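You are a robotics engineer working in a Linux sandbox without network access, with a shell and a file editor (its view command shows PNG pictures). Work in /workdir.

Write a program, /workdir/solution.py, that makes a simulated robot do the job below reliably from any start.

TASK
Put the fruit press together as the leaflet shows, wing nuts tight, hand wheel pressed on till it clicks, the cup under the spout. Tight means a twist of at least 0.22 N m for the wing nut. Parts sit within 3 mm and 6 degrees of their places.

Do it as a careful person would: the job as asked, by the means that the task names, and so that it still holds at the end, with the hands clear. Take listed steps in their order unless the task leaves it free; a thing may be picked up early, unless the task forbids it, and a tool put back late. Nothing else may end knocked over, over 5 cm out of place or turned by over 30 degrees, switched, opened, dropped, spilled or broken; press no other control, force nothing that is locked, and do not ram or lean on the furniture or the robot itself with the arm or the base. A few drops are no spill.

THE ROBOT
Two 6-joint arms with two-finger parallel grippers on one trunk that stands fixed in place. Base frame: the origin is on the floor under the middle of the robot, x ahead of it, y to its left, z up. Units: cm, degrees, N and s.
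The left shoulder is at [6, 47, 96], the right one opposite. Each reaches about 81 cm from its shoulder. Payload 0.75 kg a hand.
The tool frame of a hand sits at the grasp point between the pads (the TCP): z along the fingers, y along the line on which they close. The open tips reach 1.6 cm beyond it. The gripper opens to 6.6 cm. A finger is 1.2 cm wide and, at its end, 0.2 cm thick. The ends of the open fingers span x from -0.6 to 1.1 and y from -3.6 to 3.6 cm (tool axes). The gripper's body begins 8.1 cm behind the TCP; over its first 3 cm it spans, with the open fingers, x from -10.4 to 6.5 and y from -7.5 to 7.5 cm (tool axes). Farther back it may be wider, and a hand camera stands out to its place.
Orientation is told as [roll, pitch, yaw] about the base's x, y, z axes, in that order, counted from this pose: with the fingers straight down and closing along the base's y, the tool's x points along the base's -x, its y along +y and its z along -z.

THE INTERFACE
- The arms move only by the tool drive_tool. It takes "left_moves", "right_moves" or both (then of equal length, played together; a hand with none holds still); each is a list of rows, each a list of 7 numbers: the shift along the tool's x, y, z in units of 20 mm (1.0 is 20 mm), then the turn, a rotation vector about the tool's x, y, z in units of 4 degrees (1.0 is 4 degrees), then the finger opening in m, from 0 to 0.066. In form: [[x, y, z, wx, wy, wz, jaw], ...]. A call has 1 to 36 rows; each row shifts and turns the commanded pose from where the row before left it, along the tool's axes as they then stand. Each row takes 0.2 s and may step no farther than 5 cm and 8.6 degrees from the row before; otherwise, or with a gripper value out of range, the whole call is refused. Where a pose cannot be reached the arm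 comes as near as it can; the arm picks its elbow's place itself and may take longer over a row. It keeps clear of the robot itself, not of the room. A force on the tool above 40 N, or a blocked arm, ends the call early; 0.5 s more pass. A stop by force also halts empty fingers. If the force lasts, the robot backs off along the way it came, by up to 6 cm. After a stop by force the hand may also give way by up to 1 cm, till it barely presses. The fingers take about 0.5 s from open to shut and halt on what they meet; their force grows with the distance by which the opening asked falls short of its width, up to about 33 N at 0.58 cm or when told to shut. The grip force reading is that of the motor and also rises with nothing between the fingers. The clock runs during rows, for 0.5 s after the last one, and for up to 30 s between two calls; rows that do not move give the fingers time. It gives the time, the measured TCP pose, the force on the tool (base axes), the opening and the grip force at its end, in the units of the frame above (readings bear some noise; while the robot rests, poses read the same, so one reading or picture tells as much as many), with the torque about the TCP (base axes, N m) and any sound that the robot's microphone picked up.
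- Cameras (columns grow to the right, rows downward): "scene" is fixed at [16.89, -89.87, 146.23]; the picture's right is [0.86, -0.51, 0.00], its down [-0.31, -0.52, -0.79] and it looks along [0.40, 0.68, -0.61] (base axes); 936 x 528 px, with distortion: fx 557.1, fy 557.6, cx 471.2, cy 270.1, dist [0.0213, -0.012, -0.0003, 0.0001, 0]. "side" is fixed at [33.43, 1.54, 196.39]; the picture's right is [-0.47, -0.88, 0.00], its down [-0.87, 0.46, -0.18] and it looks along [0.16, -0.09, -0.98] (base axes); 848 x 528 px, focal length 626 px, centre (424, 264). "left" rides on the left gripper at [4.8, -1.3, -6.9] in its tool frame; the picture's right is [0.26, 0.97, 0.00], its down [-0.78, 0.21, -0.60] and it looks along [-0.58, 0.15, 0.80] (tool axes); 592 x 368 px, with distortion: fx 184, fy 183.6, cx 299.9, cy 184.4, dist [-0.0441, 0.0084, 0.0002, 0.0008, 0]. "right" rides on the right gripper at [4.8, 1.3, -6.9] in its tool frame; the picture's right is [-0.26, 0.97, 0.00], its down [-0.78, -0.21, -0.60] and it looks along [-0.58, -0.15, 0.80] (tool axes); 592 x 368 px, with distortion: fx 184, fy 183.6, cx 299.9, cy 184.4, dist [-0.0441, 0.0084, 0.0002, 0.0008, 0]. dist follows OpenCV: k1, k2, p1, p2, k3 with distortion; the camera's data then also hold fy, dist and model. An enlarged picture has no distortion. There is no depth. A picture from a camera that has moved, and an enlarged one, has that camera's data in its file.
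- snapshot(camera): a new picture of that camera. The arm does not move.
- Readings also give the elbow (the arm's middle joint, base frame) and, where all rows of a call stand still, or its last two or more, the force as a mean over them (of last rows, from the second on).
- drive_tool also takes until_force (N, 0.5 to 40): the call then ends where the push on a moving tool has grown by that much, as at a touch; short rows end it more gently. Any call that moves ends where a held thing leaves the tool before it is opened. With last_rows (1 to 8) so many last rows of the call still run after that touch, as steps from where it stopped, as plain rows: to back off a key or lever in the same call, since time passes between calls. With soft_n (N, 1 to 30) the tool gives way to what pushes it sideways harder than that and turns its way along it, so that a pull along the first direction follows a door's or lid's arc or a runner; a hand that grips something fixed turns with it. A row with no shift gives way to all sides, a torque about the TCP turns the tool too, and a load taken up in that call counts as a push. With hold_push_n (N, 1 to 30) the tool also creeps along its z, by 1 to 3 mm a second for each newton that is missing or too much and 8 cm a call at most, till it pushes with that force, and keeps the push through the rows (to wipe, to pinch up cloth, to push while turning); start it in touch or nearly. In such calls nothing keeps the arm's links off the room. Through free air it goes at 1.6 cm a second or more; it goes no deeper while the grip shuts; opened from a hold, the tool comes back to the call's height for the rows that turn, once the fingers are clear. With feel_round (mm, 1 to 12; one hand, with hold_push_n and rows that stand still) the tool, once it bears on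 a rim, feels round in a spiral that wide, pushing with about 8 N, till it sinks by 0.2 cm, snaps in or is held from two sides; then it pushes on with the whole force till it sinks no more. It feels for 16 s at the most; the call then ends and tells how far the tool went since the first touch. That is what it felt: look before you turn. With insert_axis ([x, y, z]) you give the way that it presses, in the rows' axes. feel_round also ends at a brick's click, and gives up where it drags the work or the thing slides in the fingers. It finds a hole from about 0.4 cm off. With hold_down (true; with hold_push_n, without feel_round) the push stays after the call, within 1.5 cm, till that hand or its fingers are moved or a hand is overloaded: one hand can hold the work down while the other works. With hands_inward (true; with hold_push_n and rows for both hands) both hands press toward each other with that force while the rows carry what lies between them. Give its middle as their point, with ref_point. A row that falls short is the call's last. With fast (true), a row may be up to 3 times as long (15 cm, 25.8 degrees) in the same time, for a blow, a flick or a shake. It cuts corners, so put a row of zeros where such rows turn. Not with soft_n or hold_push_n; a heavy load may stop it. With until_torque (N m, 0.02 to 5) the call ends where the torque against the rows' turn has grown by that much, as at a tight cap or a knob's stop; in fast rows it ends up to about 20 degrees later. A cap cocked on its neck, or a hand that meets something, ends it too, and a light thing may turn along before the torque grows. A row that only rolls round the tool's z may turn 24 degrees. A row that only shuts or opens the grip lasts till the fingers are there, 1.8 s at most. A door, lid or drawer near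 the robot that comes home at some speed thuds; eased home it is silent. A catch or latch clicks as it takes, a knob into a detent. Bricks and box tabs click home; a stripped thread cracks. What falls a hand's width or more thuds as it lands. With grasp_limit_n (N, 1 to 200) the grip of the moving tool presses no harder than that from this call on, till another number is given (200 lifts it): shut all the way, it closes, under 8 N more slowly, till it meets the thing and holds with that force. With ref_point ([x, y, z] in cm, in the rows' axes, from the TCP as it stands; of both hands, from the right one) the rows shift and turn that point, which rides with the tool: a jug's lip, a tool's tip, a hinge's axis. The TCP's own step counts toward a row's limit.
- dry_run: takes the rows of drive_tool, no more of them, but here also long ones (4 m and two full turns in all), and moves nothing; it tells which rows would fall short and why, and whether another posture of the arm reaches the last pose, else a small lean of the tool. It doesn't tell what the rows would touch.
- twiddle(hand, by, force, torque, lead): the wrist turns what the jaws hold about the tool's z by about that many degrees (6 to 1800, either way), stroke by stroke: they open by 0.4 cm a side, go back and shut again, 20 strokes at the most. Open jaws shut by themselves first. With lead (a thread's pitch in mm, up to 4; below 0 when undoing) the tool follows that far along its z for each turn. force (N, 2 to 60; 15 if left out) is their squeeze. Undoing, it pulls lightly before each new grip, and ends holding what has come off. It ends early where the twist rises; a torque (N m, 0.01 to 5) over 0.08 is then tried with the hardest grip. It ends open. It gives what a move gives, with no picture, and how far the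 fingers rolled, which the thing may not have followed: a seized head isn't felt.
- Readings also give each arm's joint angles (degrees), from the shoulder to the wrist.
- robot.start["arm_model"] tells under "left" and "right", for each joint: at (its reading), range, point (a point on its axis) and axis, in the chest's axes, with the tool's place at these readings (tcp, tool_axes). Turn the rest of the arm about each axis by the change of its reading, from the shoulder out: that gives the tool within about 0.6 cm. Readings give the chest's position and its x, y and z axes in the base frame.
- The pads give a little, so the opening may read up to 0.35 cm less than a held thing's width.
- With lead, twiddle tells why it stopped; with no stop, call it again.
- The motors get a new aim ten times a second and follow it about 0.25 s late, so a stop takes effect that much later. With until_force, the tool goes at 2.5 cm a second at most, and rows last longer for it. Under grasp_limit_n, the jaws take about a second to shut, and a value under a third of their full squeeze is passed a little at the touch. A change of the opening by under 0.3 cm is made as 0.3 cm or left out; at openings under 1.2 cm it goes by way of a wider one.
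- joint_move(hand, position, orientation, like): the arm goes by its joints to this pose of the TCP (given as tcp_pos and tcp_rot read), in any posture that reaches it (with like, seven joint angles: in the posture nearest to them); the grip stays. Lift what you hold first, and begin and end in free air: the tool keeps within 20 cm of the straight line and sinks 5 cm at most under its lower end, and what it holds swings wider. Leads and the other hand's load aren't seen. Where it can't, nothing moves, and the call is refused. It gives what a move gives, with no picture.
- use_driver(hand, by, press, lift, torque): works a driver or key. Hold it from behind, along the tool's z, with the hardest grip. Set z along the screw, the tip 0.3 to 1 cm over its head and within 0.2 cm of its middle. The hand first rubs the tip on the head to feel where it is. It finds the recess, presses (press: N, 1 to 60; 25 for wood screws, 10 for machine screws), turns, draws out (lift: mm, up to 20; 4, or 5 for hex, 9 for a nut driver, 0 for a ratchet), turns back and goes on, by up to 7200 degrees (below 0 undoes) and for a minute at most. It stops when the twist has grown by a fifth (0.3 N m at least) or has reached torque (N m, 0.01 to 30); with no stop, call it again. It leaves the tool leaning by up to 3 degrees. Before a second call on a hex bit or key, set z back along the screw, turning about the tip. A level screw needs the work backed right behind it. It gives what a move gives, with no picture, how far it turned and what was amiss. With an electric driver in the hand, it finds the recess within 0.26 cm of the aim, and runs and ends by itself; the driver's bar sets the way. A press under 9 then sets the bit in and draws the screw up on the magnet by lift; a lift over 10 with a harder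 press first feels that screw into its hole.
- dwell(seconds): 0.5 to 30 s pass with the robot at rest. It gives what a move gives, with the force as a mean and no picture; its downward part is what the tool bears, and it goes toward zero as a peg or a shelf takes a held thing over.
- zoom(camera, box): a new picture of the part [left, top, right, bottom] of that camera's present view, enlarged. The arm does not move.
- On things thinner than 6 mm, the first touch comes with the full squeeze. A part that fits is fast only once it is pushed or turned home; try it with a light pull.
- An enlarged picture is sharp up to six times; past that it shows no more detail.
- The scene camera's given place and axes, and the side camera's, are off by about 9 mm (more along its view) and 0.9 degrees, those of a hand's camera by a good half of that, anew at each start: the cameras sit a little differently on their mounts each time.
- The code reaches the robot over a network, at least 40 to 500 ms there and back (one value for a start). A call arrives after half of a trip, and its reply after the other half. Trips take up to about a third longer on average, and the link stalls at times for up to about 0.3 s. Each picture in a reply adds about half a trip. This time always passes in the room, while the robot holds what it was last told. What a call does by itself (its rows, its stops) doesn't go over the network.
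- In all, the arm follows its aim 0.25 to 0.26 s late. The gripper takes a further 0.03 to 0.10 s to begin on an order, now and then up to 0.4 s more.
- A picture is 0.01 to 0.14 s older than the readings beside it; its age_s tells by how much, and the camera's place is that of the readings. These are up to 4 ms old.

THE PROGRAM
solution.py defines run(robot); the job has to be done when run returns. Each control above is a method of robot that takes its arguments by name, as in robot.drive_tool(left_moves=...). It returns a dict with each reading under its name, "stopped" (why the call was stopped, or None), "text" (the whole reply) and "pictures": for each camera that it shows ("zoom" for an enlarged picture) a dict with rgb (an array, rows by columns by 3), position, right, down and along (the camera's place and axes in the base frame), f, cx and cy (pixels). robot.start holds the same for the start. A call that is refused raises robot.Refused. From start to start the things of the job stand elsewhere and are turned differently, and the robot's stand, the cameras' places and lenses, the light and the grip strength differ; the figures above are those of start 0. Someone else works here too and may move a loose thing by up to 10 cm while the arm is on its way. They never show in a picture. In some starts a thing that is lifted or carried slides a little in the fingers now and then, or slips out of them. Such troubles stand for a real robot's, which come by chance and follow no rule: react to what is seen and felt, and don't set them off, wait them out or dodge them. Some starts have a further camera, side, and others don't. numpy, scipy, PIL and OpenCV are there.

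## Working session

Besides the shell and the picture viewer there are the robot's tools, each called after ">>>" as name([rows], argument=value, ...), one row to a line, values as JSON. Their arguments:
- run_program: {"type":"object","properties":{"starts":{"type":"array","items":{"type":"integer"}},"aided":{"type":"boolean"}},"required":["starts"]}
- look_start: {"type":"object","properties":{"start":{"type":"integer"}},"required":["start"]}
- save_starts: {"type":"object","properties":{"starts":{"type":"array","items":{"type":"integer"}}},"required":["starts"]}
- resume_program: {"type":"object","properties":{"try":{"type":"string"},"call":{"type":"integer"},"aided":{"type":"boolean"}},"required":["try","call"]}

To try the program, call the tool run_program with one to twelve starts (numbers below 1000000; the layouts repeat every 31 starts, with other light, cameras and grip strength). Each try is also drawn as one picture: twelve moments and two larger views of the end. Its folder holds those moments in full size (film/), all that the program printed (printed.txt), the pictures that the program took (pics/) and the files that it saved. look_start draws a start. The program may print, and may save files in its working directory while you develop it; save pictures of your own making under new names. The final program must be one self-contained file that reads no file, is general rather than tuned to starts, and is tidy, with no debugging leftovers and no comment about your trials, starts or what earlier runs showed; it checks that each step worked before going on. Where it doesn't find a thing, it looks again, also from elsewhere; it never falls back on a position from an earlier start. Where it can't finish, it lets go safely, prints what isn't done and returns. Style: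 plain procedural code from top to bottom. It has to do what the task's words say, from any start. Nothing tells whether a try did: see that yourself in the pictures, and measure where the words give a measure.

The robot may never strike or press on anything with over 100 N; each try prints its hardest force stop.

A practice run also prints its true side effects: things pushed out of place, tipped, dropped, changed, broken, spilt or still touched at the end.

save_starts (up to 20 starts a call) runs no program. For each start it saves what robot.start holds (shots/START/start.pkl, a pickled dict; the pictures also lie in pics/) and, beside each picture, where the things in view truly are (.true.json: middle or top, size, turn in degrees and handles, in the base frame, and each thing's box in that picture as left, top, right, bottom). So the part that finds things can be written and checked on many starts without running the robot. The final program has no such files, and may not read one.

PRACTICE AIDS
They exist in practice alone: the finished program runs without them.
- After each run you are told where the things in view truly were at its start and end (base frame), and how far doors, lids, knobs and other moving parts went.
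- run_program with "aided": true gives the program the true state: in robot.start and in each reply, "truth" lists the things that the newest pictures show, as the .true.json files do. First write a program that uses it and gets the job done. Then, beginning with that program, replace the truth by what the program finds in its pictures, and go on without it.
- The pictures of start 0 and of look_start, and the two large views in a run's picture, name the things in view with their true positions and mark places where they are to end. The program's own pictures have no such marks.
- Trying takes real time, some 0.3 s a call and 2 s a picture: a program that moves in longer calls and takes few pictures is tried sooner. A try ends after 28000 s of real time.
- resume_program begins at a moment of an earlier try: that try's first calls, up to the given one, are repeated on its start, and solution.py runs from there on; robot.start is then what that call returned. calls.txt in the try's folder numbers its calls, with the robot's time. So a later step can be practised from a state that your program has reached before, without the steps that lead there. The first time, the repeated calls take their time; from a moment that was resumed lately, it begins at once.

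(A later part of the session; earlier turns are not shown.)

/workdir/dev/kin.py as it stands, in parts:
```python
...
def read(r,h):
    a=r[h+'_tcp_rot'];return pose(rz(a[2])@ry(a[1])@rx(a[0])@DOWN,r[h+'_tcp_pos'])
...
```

```bash
cd /workdir/dev; cat > build.py <<'E'
import glob,sys
s=''.join(open(f).read() for f in sorted(glob.glob('/workdir/dev/src/*.py')))
compile(s,'solution.py','exec')
open('/workdir/solution.py','w').write(s)
print(len(s.splitlines()),'lines')
E
cp src/*.py src_v12/; cat src/l_fasten.py src/m_job.py
```

```text
# ---------------------------------------------------------------- wing nuts and hand wheel
# A nut is turned by the level hand, which swings about the post and takes a new grip for each stroke.

PILOT, PITCH, NUT_TRAVEL, WING_HEIGHT = 0.13, 0.125, 0.92, 1.7
ENOUGH_TWIST, PRYING_TWIST, SLIPPING_TWIST, FIRST_TURN = 0.42, 0.27, 0.2, 66


def post_top(side):
    return place(world.base) @ at(0, side * POST_Y, POST_TOP)


def level_tool(side, azimuth, height):
    """The tool that reaches past the post from that side, its pads that high over the post's top."""
    R = turns(2, azimuth + 180) @ turns(1, 90)
    return post_top(side) @ pose(R, Z * height - R @ [PAD_X_OFFSET, 0, -0.4])


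def azimuth_of(arm):
    return heading(place(world.base)[:3, :3].T @ -tool_pose(arm)[:3, 2]) % 360


def swing_range(arm, side):
    """The least and the greatest azimuth from which the level hand can work at the post."""
    others = scenery(shapes_of([t for t in world.things if t.kind is not NUT and not t.hand]) + room())
    middle, ends = heading(apply(inverse(post_top(side)), arm.shoulder)) % 360, []
    for sign in (-1, 1):
        reach, q = 0, NEUTRAL
        while reach < 66:
            q = joints_for(arm, level_tool(side, middle + sign * (reach + 2), 0.85), q)
            if strain(arm, q) == np.inf or room_left(arm, q, 5.2, others) < TIGHT:
                break
            reach += 2
        ends.append(middle + sign * reach)
    return ends


def nut_arm(side):
    return max(world.arms, key=lambda arm: np.ptp(swing_range(arm, side)) + side * arm.shoulder[1] / 4)


def nut_seat(side=1):
    return seat(at(0, side * POST_Y, POST_TOP - PILOT), ROUND, PILOT, grips=NUT.square_grips, finish=lambda move: start_thread(move, side),
                swings=[about_post(side, share * FIRST_TURN) for share in (1 / 3, 2 / 3, 1)])


def about_post(side, turn):
    """The motion that screws a nut that far down the post."""
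    return post_top(side) @ at(yaw=-turn) @ inverse(post_top(side))


def start_thread(move, side):
    """Turn the held nut on the post's tip, pressing lightly; a pull tells whether the thread has taken."""
    arm = move.arm
    arc = [shifted(about_post(side, turn) @ tool_pose(arm), -0.4 * Z) for turn in np.linspace(0, FIRST_TURN, 24)]
    glide(arm, *arc)
    down = tool_pose(arm)
    glide(arm, shifted(down, Z * 0.9))
    if tool_pose(arm)[2, 3] - down[2, 3] < 0.35:
        move.put.spot.homes = about_post(side, FIRST_TURN) @ np.array(move.put.spot.homes)
        return True
    glide(arm, *[shifted(T, Z * 1.3) for T in arc[::-1]])
    return False


def swing(arm, side, azimuth, height, jaw, **options):
    """Swing the level hand about the post, or about the nut where it has hold of it; tells the twist that the arm then reads."""
    start, postures = azimuth_of(arm), [true_joints(arm)]
    meant = level_tool(side, start, height)
    drawn = meant[:3, :3] @ ((inverse(meant) @ tool_pose(arm))[:3, 3] * [0, 1, 0.5]) * (0.2 < arm.opening < 4)
    for share in easing(int(abs(azimuth - start) / 7.2) + 3):
        postures.append(joints_for(arm, shifted(level_tool(side, start + (azimuth - start) * share, height), drawn), postures[-1]))
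    arm.jaw = jaw
    reply = drive(arm, aims_for(arm, postures[1:]), jaw == 0, **options)
    if reply['stopped']:
        return np.inf if 'torque' in reply['stopped'] else np.nan
    return reply[arm.name + '_ft_torque'][2]


def take_hold(arm, side, azimuth, level):
    """Swing the open hand back and shut it on the nut. What it misses after a stop tells the command that the robot has set."""
    goal, hub = level_tool(side, azimuth, level), apply(post_top(side), Z * level)
    for attempt in range(8):
        swing(arm, side, azimuth, level, 5.2)
        miss = gap(tool_pose(arm), goal)
        if arm.astray:
            arm.aim, arm.astray = arm.aim - correction(arm, miss, hub), False
        else:
            learn(arm, 0.5 * miss, hub)
        if norm(miss[:3]) < 0.45 + 0.1 * attempt and not shut(arm, 22)['stopped'] and arm.opening > 0.3:
            return True
        set_jaws(arm, 5.2, may_stop=True, grasp_limit_n=200)
        swing(arm, side, azimuth - 25, level, 5.2)
    return False


def stroke(arm, side, level, steps, idle):
    """Turn the held nut step by step. Tells 1 if it resists and pries the jaws apart, and 0.5 if they slip on the tips of its wings.
    A twist in the last step alone may come from the hand brushing the spindle."""
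    narrowest, slipping = arm.opening, False
    for azimuth, readings in zip(steps, idle):
        reading = swing(arm, side, azimuth, level, 0, grasp_limit_n=200 if arm.opening > 1.6 else 22, until_torque=0.7)
        twist, narrowest = reading - np.median(readings), min(narrowest, arm.opening)
        if arm.opening > 1.35 and (twist > PRYING_TWIST and arm.opening > narrowest + 0.3 or twist > ENOUGH_TWIST and azimuth > steps[-1]):
            return 1
        if not twist < ENOUGH_TWIST:
            break
        if slipping and twist > SLIPPING_TWIST:
            return 0.5
        slipping = arm.opening > 2.9 and twist > SLIPPING_TWIST
        readings += [reading] if twist < SLIPPING_TWIST else []
    return 0


def tighten(arm, nut, side, allowance):
    """Run the nut down stroke by stroke until the twist has grown well over that of the idle swing, and see that it is down on the yoke."""
    low, high = swing_range(arm, side)
    steps, proof = np.linspace(high, low, 2 + int((high - low) / 15))[1:], 0
    depth = post_top(side)[2, 3] - place(nut)[2, 3]
    park(other_arm(arm))
    set_jaws(arm, 5.2, may_stop=True, grasp_limit_n=200)
    tool = level_tool(side, (low + high) / 2, WING_HEIGHT - depth)
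    near(arm, tool, -4.5 * tool[:3, 2], NEUTRAL)
    glide(arm, shifted(tool, -4.5 * tool[:3, 2]), tool)
    swing(arm, side, high, WING_HEIGHT - depth, 5.2)
    idle = [[swing(arm, side, azimuth, WING_HEIGHT - depth, 5.2)] for azimuth in steps]
    for _ in range(48):
        if proof >= 1 or not take_hold(arm, side, high, WING_HEIGHT - depth):
            break
        over_hub = arm.opening < 0.7
        proof += stroke(arm, side, WING_HEIGHT - depth, steps, idle)
        depth = NUT_TRAVEL if proof else min(depth + PITCH * ((0.5 if high - low > 105 else 0.25) + over_hub), NUT_TRAVEL)
        reseat(nut, post_top(side) @ at(z=-depth, yaw=azimuth_of(arm) + 90 * (arm.opening > 2.9)), [0.05, 0.05, 0.25, 1, 1, 15])
        if proof:
            rest(arm)
        set_jaws(arm, 5.2, may_stop=True, grasp_limit_n=200)
    run_back(arm, -4.5 * tool_pose(arm)[:3, 2])
    arm.astray = True
    inspect(nut, [0, 0, 0.3, 0, 0, 20])
    if proof < 1 or post_top(side)[2, 3] - place(nut)[2, 3] < NUT_TRAVEL - allowance:
        raise Setback('the wing nut is still loose')


def wheel_seat():
    yoke = next((thing for thing in world.things if thing.kind is YOKE and thing.seated), None)
    return seat(at(z=PIN_FOOT + YOKE_HOME * (not yoke)), WHEEL.alike, PIN_TOP - PIN_FOOT, anchor=yoke, finish=press_home)


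def press_home(move):
    """Push the held wheel down, harder and harder until it clicks, righting any tilt and sideways push on the way."""
    arm, hub = move.arm, place(move.thing)[:3, 3]
    reply = rest(arm)
    start, upright = arm.aim, tool_pose(arm)
    for force in np.minimum(np.arange(4, 46, 2.5), 36):
        surplus = (reply[arm.name + '_ft_force'] - Z * force) * [0.5, 0.5, 0.9]
        tilt = gap(tool_pose(arm), upright) * [0, 0, 0, 1, 1, 1]
        aim = arm.aim + bracing(arm, arm.q, surplus, hub - upright[:3, 3]) + correction(arm, tilt, hub)
        reply = drive(arm, np.linspace(arm.aim, aim, 4)[[1, 2, 3, 3]], True)
        clicked = 'snap' in reply['text'] or 'click' in reply['text']
        if clicked or reply['stopped']:
            break
    drive(arm, np.linspace(arm.aim, start, 7), True)
    return clicked


# ---------------------------------------------------------------- the job

SETBACKS = 10


def check_table():
    """Loose things that the fixed cameras no longer show in their places count as lost."""
    views = [take_view(camera) for camera in fixed_cameras()]
    for thing in list(world.things):
        if not thing.seated and thing.kind not in (BASE, LEAFLET):
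            fits = [found.quality for found in (measure(thing, view) for view in views) if found and found.count > 60]
            if fits and max(fits) < 0.35:
                with suppress(Setback):
                    inspect(thing, SHIFTING)


def loose(kind):
    return [thing for thing in world.things if thing.kind is kind and not thing.seated]


def tidy_up(kind):
    """Empty the hands and bring the knowledge of the table up to date."""
    for arm in world.arms:
        if arm.held:
            put_aside(arm)
    check_table()
    for thing in list(world.lost):
        if thing.T[:3, 3].any() or thing.kind is kind and not loose(kind):
            if locate(thing):
                world.lost.remove(thing)
            else:
                reseat(thing, np.eye(4), STANDING)
    if not loose(kind):
        raise Setback(f'no {kind.name} was found')


def middle_of(thing):
    return apply(place(thing), thing.kind.middle)


def arrivals(kind, target):
    return [thing for thing in loose(kind) if norm(middle_of(thing) - apply(target.homes[0], kind.middle)) < 2.5]


def choose_move(kind, seat_for, rescuing):
    """The next move toward seating a part of that kind, and whether it ends in the seat."""
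    target = seat_for()
    things = arrivals(kind, target) or loose(kind)
    move = rescuing_move(kind) if rescuing else NO_WAY
    move = next_move(things, target) if move is NO_WAY else move
    move = clearing_move(things, seat_for) if move is NO_WAY else move
    for daring in (0.25, 0.5, 0.75):
        move = next_move(things, target, daring) if move is NO_WAY else move
    for thing in things:
        move = nudging_move(thing) if move is NO_WAY else move
    if move is NO_WAY:
        raise Setback(f'no arm can bring the {kind.name} to its place')
    return move, move.put.spot is target


def sits_well(thing, target):
    """Whether the thing is seen at home in its seat. A first look that speaks against it is checked from close by."""
    kind, expected = thing.kind, place(thing)
    for closely in (False, True):
        inspect(thing, 2.5 * SETTLING, closely)
        home = place(target.anchor) @ inverse(target.origin) @ target.homes[0]
        off, tilt = middle_of(thing) - apply(home, kind.middle), abs(wrap(lean(place(thing)), 180))
        if norm(off[:2]) < {CUP: 0.2, STAVE: 0.55}.get(kind, 0.35) and abs(off[2]) < (0.6 if kind is STRAINER else 0.3) and tilt < (8 if kind is STAVE else 5):
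            return True
        if not closely:
            reseat(thing, expected, SETTLING)
    return False


def stand_up(stave, target):
    """Push the top of a leaning stave over its foot, so that it drops into the pocket."""
    for _ in range(2):
        home = place(target.anchor) @ inverse(target.origin) @ target.homes[0]
        top = max(apply(place(stave), [Z * 0.9, Z * (STAVE_LENGTH - 0.9)]), key=lambda point: point[2])
        shift = (home[:3, 3] - top) * [1, 1, 0]
        move = shoving_move(stave, top, shift) if norm(shift) > 0.5 else NO_WAY
        if move is NO_WAY:
            break
        shove(move)
        reseat(stave, nearest_alike(STAVE, home, place(stave)), SETTLING)
        if sits_well(stave, target):
            return True
    return False


def install(kind, *which):
    """Bring a part of that kind to its seat and see that it sits there."""
    setbacks, world.failures = 0, []
    for _ in range(3 * SETBACKS):
        move = None
        try:
            target = kind.seat(*which)
            for thing in arrivals(kind, target):
                if not thing.hand:
                    thing.seated = sits_well(thing, target) or kind is STAVE and stand_up(thing, target)
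                    if thing.seated:
                        return thing
                    print(f'trying again: the {kind.name} sits askew')
            tidy_up(kind)
            move, last = choose_move(kind, lambda: kind.seat(*which), setbacks < SETBACKS / 2)
            if not move.grip.width:
                shove(move)
                lose(move.thing)
                continue
            carry(move, last)
            if not last:
                inspect(move.thing, 2.5 * SETTLING)
        except Setback as setback:
            print(f'trying again: {setback}')
            world.failures += [move] if move and not isinstance(setback, Surprise) else []
            setbacks += 1
            if setbacks > SETBACKS:
                break
    raise Setback(f'the {kind.name} could not be put in its place')


def fasten(side):
    nut = None
    for attempt in range(SETBACKS // 2):
        nut = nut if nut and nut.seated else install(NUT, side)
        try:
            return tighten(nut_arm(side), nut, side, 0.1 + 0.05 * attempt)
        except Setback as setback:
            print(f'trying again: {setback}')
    raise Setback('a wing nut could not be tightened')


def fill_pockets():
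    for k in pocket_order():
        install(STAVE, k)


STRAINER.seat, STAVE.seat, HOOP.seat, SLEEVE.seat = strainer_seat, pocket_seat, hoop_seat, sleeve_seat
YOKE.seat, NUT.seat, WHEEL.seat, CUP.seat = yoke_seat, nut_seat, wheel_seat, cup_seat
STEPS = [('the strainer', install, STRAINER), ('the staves', fill_pockets), ('the hoop', install, HOOP),
         ('the left sleeve', install, SLEEVE, 1), ('the right sleeve', install, SLEEVE, -1), ('the yoke', install, YOKE),
         ('the left wing nut', fasten, 1), ('the right wing nut', fasten, -1), ('the hand wheel', install, WHEEL), ('the cup', install, CUP)]


def withdraw():
    """Put down whatever is still held and take both hands well clear of the press."""
    for arm in world.arms * 4:
        with suppress(Setback):
            if arm.held:
                put_aside(arm)
            park(arm)


def run(robot):
    set_up(robot)
    done = 0
    try:
        survey()
        for _, step, *details in STEPS:
            step(*details)
            done += 1
    except Setback as setback:
        print(f'giving up: {setback}; not done: ' + ', '.join(step[0] for step in STEPS[done:]))
    if world.things:
        withdraw()
```

```bash
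cd /workdir/dev; cat src/k_handle.py src/i_motion.py
```

```text
# ---------------------------------------------------------------- taking and setting parts

SLIDING = np.array([0.15, 0.02, 0.15, 0.4, 3, 0.4])
SETTLING = np.array([0.1, 0.1, 0.1, 2, 2, 4])
SURE_ENOUGH, TO_TABLE = 0.06, 0.4


def near(arm, T, way, posture):
    travel(arm, joints_for(arm, shifted(T, way), posture))
    rest(arm)


def settle(arm, goal, point, way, tolerance):
    """Come along way until the point (in the tool's frame) lies where the tool pose goal puts it; tells what is missing."""
    for attempt in range(5):
        run_up(arm, goal, way)
        miss = gap(tool_pose(arm) @ at(*point), goal @ at(*point))
        if attempt and -miss[:3] @ unit(way) > 0.7:
            break
        learn(arm, 0.85 * miss, apply(goal, point))
        if norm(miss[:3]) < tolerance:
            break
    return norm(miss[:3])


def grasp_pose(move):
    return place(move.thing) @ move.thing.kind.alike[move.take.index] @ move.grip.T


def look_at_fingers(arm, thing, play=SHIFTING, landmarks=()):
    """Measure a thing at or between the fingers: with the fixed cameras or the other hand's if the hand's own does not show it."""
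    points = np.vstack([outline(thing.kind, place(thing)), ball(tool_pose(arm)[:3, 3], 2.5)])
    seen = look(thing, [arm.fingers, *landmarks], points, [arm.camera], play)
    second = seen or look(thing, [arm.fingers, *landmarks], points, fixed_cameras(), play)
    seen, helper = seen if second is None else second, other_arm(arm)
    if seen is None and not thing.hand and watch(helper, points[::3], thing):
        seen = look(thing, [arm.fingers, *landmarks], points, [helper.camera], play)
        park(helper)
    return seen


def in_groove(stave, rack):
    """A stave in a rack has gone wherever the rack went; it may have slid along the groove."""
    T = inverse(place(rack)) @ place(stave)
    doubt(rack, [0.2, 0.2, 0, 0, 0, 1])
    tie(stave, rack, nearest_alike(STAVE, at(apply(T, STAVE.middle)[0], 0, RACK_FLOOR), T), [0.3, 0.06, 0.03, 0.7, 0.5, 1])


def hold(arm, thing, grip):
    """The jaws have shut: the thing now lies between the pads, squared to them."""
    T = inverse(tool_pose(arm)) @ place(thing)
    slip = inverse(grip) @ inverse(T)
    reseat(thing, pose(rot(rotvec(slip[:3, :3]) * [1, 0, 1]), slip[:3, 3] * Y) @ T, np.zeros(6), arm)
    doubt(thing, [0.15, 0.06, 0.15, 1.5, 3, 1.5])
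    arm.held, arm.width, thing.seated = thing, arm.opening, False


def let_go(move, T, sigma=SETTLING):
    """Leave the held part, which will then have that pose, and draw the hand back."""
    arm, thing = move.arm, move.thing
    if move.put.spot.rim or thing.kind is not CUP:
        rest(arm)
    for daring in (0, 0.5):
        out = way_out(arm, true_joints(arm), move.grip, hindrances(arm), scenery(shapes_of([thing])), daring=daring)
        if out.cost < np.inf:
            break
    reseat(thing, T, sigma)
    arm.held, arm.jaw = None, out.opening
    drive(arm, [arm.aim] * 3)
    run_back(arm, out.way)


def run_back(arm, way):
    glide(arm, shifted(tool_pose(arm), way))
    rest(arm)


def grasp(move):
    arm, thing, way = move.arm, move.thing, move.take.way
    planned, racks = place(thing), [rack for rack in [move.take.spot.anchor] if rack.kind is RACK]
    for rack in racks:
        in_groove(thing, rack)
    set_jaws(arm, move.take.opening)
    near(arm, grasp_pose(move), way, move.take.q)
    for share in (0.6, 0):
        if look_at_fingers(arm, thing, SHIFTING * [1, 1, 1, 2, 2, 0.1] if racks else SHIFTING, racks) is False:
            lose(thing)
            raise Surprise(f'the {thing.kind.name} is not where it was')
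        if norm(gap(planned, place(thing)) * [1, 1, 1, 0.2, 0.2, 0.1]) > 2.5:
            raise Surprise(f'the {thing.kind.name} has shifted')
        glide(arm, *[shifted(grasp_pose(move), way * part) for part in ((1, 0.75) if share else (0.2,))])
        if settle(arm, shifted(grasp_pose(move), way * share), np.zeros(3), way * 0.15, 0.3 if share else 0.2) > 0.7:
            run_back(arm, way * (1 - share))
            doubt(thing, SHIFTING)
            raise Setback(f'the fingers did not get round the {thing.kind.name}')
    if thing.kind is NUT:
        glide(arm, shifted(grasp_pose(move), -Z * TO_TABLE))
        drive(arm, [arm.aim + bracing(arm, arm.q, -Z * 1.5)] * 2)
        shut(arm)
    else:
        set_jaws(arm, 0, grasp_limit_n=200)
    if abs(arm.opening - move.grip.width + 0.15) > 0.4:
        set_jaws(arm, move.take.opening)
        run_back(arm, way)
        lose(thing)
        raise Setback(f'the fingers missed the {thing.kind.name}')
    hold(arm, thing, thing.kind.alike[move.take.index] @ move.grip.T)
    arm.errand = move


def draw_out(move, path):
    """Lift the held part by these shifts; if it sticks, leave it where it is."""
    arm, start, before = move.arm, tool_pose(move.arm), place(move.thing)
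    stopped = drive(arm, aims_for(arm, postures_to(arm, [shifted(start, shift) for shift in path], 0.5)), True)['stopped']
    if stopped or tool_pose(arm)[2, 3] - start[2, 3] < min(path[-1][2] - 1.6, 1.0):
        with suppress(Setback):
            glide(arm, start)
        let_go(move, before, 2.5 * SETTLING)
        raise Setback(f'the {move.thing.kind.name} sticks')


def goal_of(move, shift=0.0, home=False):
    """Where the part is to be let go, or to come to rest, as things are now known."""
    where = move.put.spot
    T = (where.homes if home else where.places)[move.put.index] @ inverse(move.thing.kind.alike[move.take.index])
    return shifted(place(where.anchor) @ inverse(where.origin) @ T, shift)


def entry_of(move):
    """How far over its goal the part meets the rim."""
    return move.put.spot.rim - (goal_of(move) - goal_of(move, home=True))[2, 3]


def tool_for(move, shift=0.0):
    return goal_of(move, shift) @ inverse(own_pose(move.thing))


def foot_of(move):
    """The middle of the held part's underside, in the tool's frame."""
    return apply(own_pose(move.thing) @ move.thing.kind.alike[move.take.index], np.zeros(3))


def miss_of(move):
    """The shift from the held part's foot to its goal."""
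    return apply(tool_for(move), foot_of(move)) - apply(tool_pose(move.arm), foot_of(move))


def mouth_of(move):
    return apply(tool_for(move, Z * entry_of(move)), foot_of(move))


def widest_doubt(move):
    """The standard deviation of the held part's foot against its spot, as a vector the way it is greatest."""
    J = (sway(move.thing, mouth_of(move)) - sway(move.put.spot.anchor, mouth_of(move)))[:3] * [[1], [1], [0.6]]
    values, vectors = np.linalg.eigh(J @ world.P @ J.T)
    return vectors[:, -1] * np.sqrt(values[-1])


def look_at_seat(move, cameras):
    thing, anchor = move.thing, move.put.spot.anchor
    marks = [anchor] if anchor.kind is RACK else [world.base] + [t for t in world.things if t.kind is YOKE and t.seated]
    return look(thing, marks, np.vstack([outline(thing.kind, place(thing)), ball(mouth_of(move), 4)]), cameras)


def take_aim(move, wary):
    """Measure the part against its seat, unless it can't be made out. The other hand's camera helps, from the sides where doubt is left."""
    helper = other_arm(move.arm)
    rest(move.arm)
    doubt(move.thing, SLIDING / 2)
    seen = look_at_seat(move, [camera for camera in world.cameras if camera is not helper.camera or not parked(helper)])
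    for limit in (0 if wary else SURE_ENOUGH, SURE_ENOUGH):
        if norm(widest_doubt(move)) > limit and watch(helper, ball(mouth_of(move) + Z, 1.5), move.thing, unit(widest_doubt(move))):
            seen = look_at_seat(move, [helper.camera])
    return seen is not False


def peck(move, scatter):
    """Dab the part at the rim, righting the aim each time, until it dips in."""
    arm, entry = move.arm, entry_of(move)
    depth = 0.6 if entry else 0.3
    for k in range(5 if scatter else 3):
        aside = scatter * np.array([np.cos(2.5 * k), np.sin(2.5 * k), 0]) * (k > 0)
        run_up(arm, tool_for(move, Z * (entry - depth) + aside), Z * (depth + 0.6))
        miss = miss_of(move)
        if -miss[2] < entry - 0.25 and norm(miss[:2]) < 0.6 or entry < 0.5 and norm(miss[:2] + aside[:2]) < 0.08:
            return True
        learn(arm, np.r_[0.8 * (miss + aside)[:2], np.zeros(4)], apply(tool_pose(arm), foot_of(move)))
    return False


def lower(move):
    """Take the part down until it stands or sticks; tells whether it may be let go there."""
    entry = entry_of(move)
    for depth in np.unique([1.2, entry + 0.4, entry + 1.0, entry + 1.6]):
        glide(move.arm, tool_for(move, Z * (entry - depth)))
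        sunk = entry + miss_of(move)[2]
        if sunk < min(entry - 0.7, 0.55) or entry and norm(miss_of(move)[:2]) > 0.9:
            return False
        if depth > entry and (move.put.spot.deep_enough or entry - 0.3) < sunk < depth - 0.15:
            return True
    return sunk > min(entry - 0.4, entry / 2)


def thread_in(move):
    """Bring the part from just over its rim down into its seat."""
    arm, where = move.arm, move.put.spot
    way = 0.8 * unit(where.path[0])
    for attempt in range(5):
        with suppress(Bump):
            settle(arm, tool_for(move, Z * (entry_of(move) + 0.6)), foot_of(move), way, 0.3)
            aimed = take_aim(move, attempt % 2)
            if not (within_reach(move, true_joints(arm)) or restance(move) and within_reach(move, true_joints(arm))):
                break
            entry = entry_of(move)
            settle(arm, tool_for(move, Z * (entry + 0.4)), foot_of(move), way, 0.15)
            if aimed and peck(move, 0.05 * attempt * bool(entry)) and (not entry or lower(move)) and (not where.finish or where.finish(move)):
                return
        draw_out(move, [Z * (entry_of(move) + 0.8 + miss_of(move)[2])])
    raise Setback(f'the {move.thing.kind.name} did not go in')


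def within_reach(move, posture):
    q = joints_for(move.arm, tool_for(move), posture)
    room = room_left(move.arm, q, move.arm.opening, hindrances(move.arm), move.put.spot.daring)
    return excess(move.arm, q) < 1 and np.abs(q - posture).max() < 45 and room > -0.5


def restance(move):
    """Choose the part's pose at its spot anew, for the grip as it has turned out; tells whether there is one."""
    stance = stance_at(move.thing, move.put.spot, move.arm, present_grip(move))
    move.put = move.put if stance is NO_WAY else stance
    return stance is not NO_WAY


def present_grip(move):
    """The grip as it has turned out."""
    T = inverse(own_pose(move.thing) @ move.thing.kind.alike[move.take.index])
    return Record(T=T, width=move.arm.opening + 0.12, opening=move.grip.opening + move.arm.opening + 0.12 - move.grip.width, cost=0.0)


def deliver(move, exact):
    """Carry the held part to its spot and leave it there."""
    arm, thing, where = move.arm, move.thing, move.put.spot
    for attempt in range(3):
        restance(move)
        near(arm, tool_for(move), where.path[-1] + Z, move.put.q)
        doubt(thing, SLIDING)
        look_at_seat(move, [arm.camera])
        q = joints_for(arm, tool_for(move), move.put.q)
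        if excess(arm, q) < 1 and room_left(arm, q, arm.opening, hindrances(arm), where.daring) > -0.1 + 0.2 * (attempt == 0):
            break
    else:
        raise Setback(f'the {thing.kind.name} sits badly in the fingers')
    glide(arm, *[tool_for(move, shift) for shift in [where.path[-1] + Z, *where.path[::-1]] if norm(shift) > entry_of(move) + 0.9])
    if exact or where.rim:
        thread_in(move)
    else:
        settle(arm, tool_for(move, Z * 0.6), foot_of(move), Z * 0.8, 0.25)
        if where.finish:
            return where.finish(move)
        lower(move)
    let_go(move, goal_of(move, home=True))


def carry(move, exact):
    """Make the move. A part that is already on its way into the spot is only pushed on."""
    park(other_arm(move.arm))
    grasp(move)
    miss, turn = miss_of(move), gap(tool_pose(move.arm), tool_for(move))[3:]
    if norm(miss[:2]) < 0.5 and norm(turn) < 20 and -miss[2] < entry_of(move) - 0.5 and not move.put.spot.finish and lower(move):
        return let_go(move, goal_of(move, home=True))
    draw_out(move, move.take.spot.path)
    look_at_fingers(move.arm, move.thing)
    deliver(move, exact)


def shove(move):
    arm, thing, way = move.arm, move.thing, move.take.way
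    start = place(thing) @ move.grip.T
    park(other_arm(arm))
    set_jaws(arm, move.take.opening)
    near(arm, start, way, move.take.q)
    look_at_fingers(arm, thing)
    start = shifted(start, apply(place(thing), thing.kind.middle) - apply(move.take.spot.places[0], thing.kind.middle))
    glide(arm, shifted(start, way), shifted(start, way * 0.2))
    settle(arm, start, np.zeros(3), way * 0.15, 0.25)
    glide(arm, shifted(start, move.take.spot.path[-1]), start, pace=0.25)
    run_back(arm, way)


def rake(thing, shift, move):
    """Sweep the thing along the table with the held stave, and put the stave back."""
    glide(move.arm, tool_for(move), tool_for(move, shift), tool_for(move, 0.8 * shift), tool_for(move, 0.8 * shift + 3 * Z), pace=0.3)
    reseat(thing, shifted(place(thing), 0.8 * shift), STANDING)
    lose(thing)
    put_aside(move.arm)


def put_aside(arm):
    """Put what the hand holds back where it stood, or on a free place of the table."""
    errand = arm.errand
    if norm(miss_of(errand)[:2]) < 1 and -miss_of(errand)[2] < entry_of(errand) + 0.5:
        draw_out(errand, [Z * (entry_of(errand) + 1.5 + miss_of(errand)[2])])
    turned = abs(arm.opening + 0.15 - errand.grip.width) > 0.5
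    move = Record(thing=arm.held, arm=arm, grip=errand.grip if turned else present_grip(errand), cost=0.0, take=errand.take)
    source = errand.take.spot
    back = [source] if source.anchor.kind is RACK and source is not errand.put.spot and not turned else []
    arm.errand = move
    for stop in chain(back, islice(free_places(move.thing, [[move]]), 80)):
        move.put = stance_at(move.thing, stop, arm, move.grip)
        if move.put is not NO_WAY:
            return deliver(move, False)
    move.put = errand.put
    raise Setback(f'there is no place to put down the {move.thing.kind.name}')


def inspect(thing, play, closely=False):
    """Look at a thing that has been let go, from elsewhere too if it does not show. It is lost if it is not there."""
    points, marks = outline(thing.kind, place(thing), 1.6), [world.base]
    seen = None if closely else look(thing, marks, points, world.cameras, play)
    for arm in free_arms(points[0]):
        if not seen and watch(arm, points[::5], thing, unit(world.random.normal(size=3)) * closely):
            seen = look(thing, marks, points, world.cameras if closely else [arm.camera], play)
    if seen is False:
        lose(thing)
        raise Setback(f'the {thing.kind.name} is not where it was put')


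# ---------------------------------------------------------------- moving the arms
# The joints are soft: a command has to lead its joint by the sag and, the way it moves, by the friction.

def call(control, **arguments):
    try:
        reply = getattr(world.robot, control)(**arguments)
    except world.robot.Refused:
        raise Setback('the robot refused a move')
    if 'out of reach' in reply['text']:
        reply['stopped'] = 'out of reach'
    for arm in world.arms:
        q = read_joints(arm, reply)
        loosen(arm, np.abs(q - arm.q))
        arm.q, arm.opening = q, reply[arm.name + '_finger_gap']
    return reply


def bracing(arm, q, force, lever=np.zeros(3)):
    """How far the commands have to lead the joints for the tool to give that force at that lever from the TCP."""
    return np.degrees(np.degrees(force @ about(jacobian(arm, q), lever)[:3]) / 100 / STIFFNESS)


def sag_and_friction(arm, q):
    T = forward(arm, q)
    r = norm((T[:3, 3] - 14 * T[:3, 2] - arm.shoulder)[:2])
    load = bracing(arm, q, Z * arm.held.kind.weight) if arm.held else 0
    return np.array([0, -0.024 * r, -0.7, 0, -0.15, 0]) + load, np.array([0.25, 0.0145 * r, 0.45, 0.3, 0.35, 0.3])


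def follow_up(arm, aim, reply):
    """Note the new command. After a stop the robot has set its own, which is known only roughly."""
    if np.abs(aim - arm.q).max() > 90:
        aim = backward(arm, forward(arm, aim), arm.q)
    arm.aim, arm.astray = (arm.q + 0.75 * sag_and_friction(arm, arm.q)[0], True) if reply['stopped'] else (aim, arm.astray)
    thing = arm.held
    if thing and (arm.opening < 0.08 < arm.width - 0.3 or 'left the tool' in reply['text'] and arm.opening < 0.08):
        lose(thing)
        raise Setback(f'the {thing.kind.name} slipped out of the fingers')
    if thing and abs(arm.opening - arm.width) > 0.45:
        arm.width = arm.opening
        raise Setback(f'the {thing.kind.name} has turned in the fingers')


def swing_to(arm, aim):
    """Go by the joints; this also makes the command known exactly."""
    T = forward(arm, aim)
    angles = Rotation.from_matrix(T[:3, :3] @ FINGERS_DOWN).as_euler('xyz', degrees=True)
    reply = call('joint_move', hand=arm.name, position=T[:3, 3].tolist(), orientation=angles.tolist(),
                 like=np.insert(aim * arm.mirror, 2, 0).tolist())
    arm.astray = False
    follow_up(arm, aim, reply)


def stepped(arm, a, b):
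    """Commands that lead from a to b, at most a row apart."""
    step = gap(forward(arm, a), forward(arm, b))
    if norm(step[:3]) < 4.8 and norm(step[3:]) < 8.3 and np.abs(b - a).max() < 30:
        return [b]
    return stepped(arm, a, (a + b) / 2) + stepped(arm, (a + b) / 2, b)


def drive(arm, aims, may_stop=False, **options):
    """Send the command through these postures, a row for each, or more rows where the way is long."""
    path = [arm.aim]
    for aim in np.clip(aims, *END_STOPS):
        path += stepped(arm, path[-1], aim)
    for some in np.array_split(path[1:], 1 + (len(path) - 2) // 36):
        poses = forward(arm, np.vstack([arm.aim, some]))
        rows = [[*step[:3, 3] / 2, *rotvec(step[:3, :3]) / 4, arm.jaw / 100] for step in inverse(poses[:-1]) @ poses[1:]]
        reply = call('drive_tool', **{arm.name + '_moves': np.array(rows).tolist()}, **options)
        follow_up(arm, some[-1], reply)
        if reply['stopped'] and not may_stop:
            raise Bump('the arm met something on its way')
        if reply['stopped']:
            break
    return reply


def aims_for(arm, postures):
    """The commands that bring the joints through these true postures."""
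    last = true_joints(arm)
    unseen, aims = last - arm.q - arm.bias, []
    lead = arm.aim - arm.q - arm.bias - sag_and_friction(arm, arm.q)[0]
    for q in postures:
        sag, friction = sag_and_friction(arm, q)
        lead = np.clip(lead + 4 * (q - last), -friction, friction)
        aims.append(q - unseen + sag + lead)
        last = q
    return np.array(aims)


def run_up(arm, goal, way):
    """Draw back along way and come to the goal afresh, so that every joint's friction acts the same each time."""
    q = joints_for(arm, goal, true_joints(arm))
    back = joints_for(arm, shifted(goal, way), q) - q
    back = np.where(back < 0, -1, 1) * np.maximum(np.abs(back), 0.2)
    sag, friction = sag_and_friction(arm, q)
    aim, lead = q - true_joints(arm) + arm.q + sag + arm.bias, -np.sign(back) * friction
    drive(arm, [aim + back * share - lead for share in (0.7, 1, 1)] + [aim + back * share + lead for share in np.linspace(1, 0, 6)])


def correction(arm, miss, point):
    """The turn of the joints that makes up for a miss of that point of the hand."""
    J = about(jacobian(arm, arm.q), point - tool_pose(arm)[:3, 3]) * np.array([[5], [5], [5], [1], [1], [1]])
    return np.linalg.solve(J.T @ J + 0.05 * np.eye(6), J.T @ (miss * [5, 5, 5, 1, 1, 1]))


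def learn(arm, miss, point):
    bias = arm.bias + correction(arm, miss, point)
    arm.bias = bias * 3.5 / max(np.abs(bias).max(), 3.5)


def rest(arm):
    return drive(arm, [arm.q + sag_and_friction(arm, arm.q)[0] + arm.bias] * 2)


def postures_to(arm, goals, pace):
    """Postures along straight lines through the tool poses, at most pace apart."""
    q, T, postures = true_joints(arm), tool_pose(arm), []
    for goal in goals:
        step = gap(T, goal)
        n = 1 + int(max(norm(step[:3]) / pace, norm(step[3:]) / 4))
        for k in range(n):
            q = joints_for(arm, nudged(T, step * (k + 1) / n), q)
            postures.append(q)
        T = goal
    if np.abs(np.diff([true_joints(arm)] + postures, axis=0)).max() > 100:
        raise Setback('the wrist would have to turn over')
    return postures


def glide(arm, *goals, pace=0.5):
    drive(arm, aims_for(arm, postures_to(arm, goals, pace)))


def set_jaws(arm, opening, **options):
    arm.jaw = opening
    drive(arm, [arm.q + sag_and_friction(arm, arm.q)[0] + arm.bias] * 3, **options)


def shut(arm, force=200):
    """Close the jaws while the arm keeps its command, and any push that goes with it."""
    arm.jaw = 0
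    return drive(arm, [arm.aim] * 5, True, grasp_limit_n=force)


def easing(n):
    """Shares of a way for n rows that begin and end slowly."""
    shares = np.cumsum(np.minimum(np.minimum(np.arange(n), np.arange(n)[::-1]) * 0.4 + 0.3, 1))
    return shares / shares[-1]


def sweep(arm, stops):
    """Go through the postures by the joints, easing into and out of each. One row leaps over the straight wrist.
    Tells whether the arm got there."""
    postures = [true_joints(arm)]
    for stop in stops:
        path = joint_path(postures[-1], stop, 60)
        steps = np.array([gap(A, B) for A, B in zip(forward(arm, path[:-1]), forward(arm, path[1:]))])
        length = np.r_[0, np.cumsum(np.max([norm(steps[:, :3]) / 4.2, norm(steps[:, 3:]) / 7.2, np.abs(np.diff(path, axis=0)).max(1) / 12], 0))]
        postures.extend(np.array([np.interp(easing(int(length[-1]) + 3) * length[-1], length, angles) for angles in path.T]).T)
    arm.bias, aims = np.zeros(6), [arm.aim]
    for aim in aims_for(arm, postures[1:]):
        leap = np.copysign(LEAP, aim[4])
        bends = [-leap, leap] * int(aims[-1][4] * leap < 0) + [max(aim[4], leap, key=abs)]
        aims += [np.r_[aim[:4], bend, aim[5]] for bend in bends]
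    stopped = drive(arm, aims[1:], True)['stopped']
    if stopped and stopped != 'out of reach':
        raise Bump('the arm met something on its way')
    return not stopped and np.abs(true_joints(arm) - stops[-1]).max() < 20


def travel(arm, goal):
    """Take the arm out into the open, and on to the open air next to the goal."""
    for _ in range(4):
        others = hindrances(arm)
        start = open_air(arm, true_joints(arm), others)
        stops = route(arm, start, open_air(arm, goal, others), others)
        if np.abs(start - true_joints(arm)).max() > 0.01:
            glide(arm, tool_at(arm, start), pace=0.8)
        if arm.astray:
            with suppress(Setback):
                swing_to(arm, np.clip(arm.q + sag_and_friction(arm, arm.q)[0], LOWEST, HIGHEST))
        if not stops or sweep(arm, stops):
            return
    raise Setback('the arm took another posture')


def other_arm(arm):
    return world.arms[arm is world.arms[0]]


def parked(arm):
    return np.abs(arm.q - PARK).max() < 5


def park(arm):
    if not parked(arm):
        travel(arm, PARK + world.x[arm.error])
```

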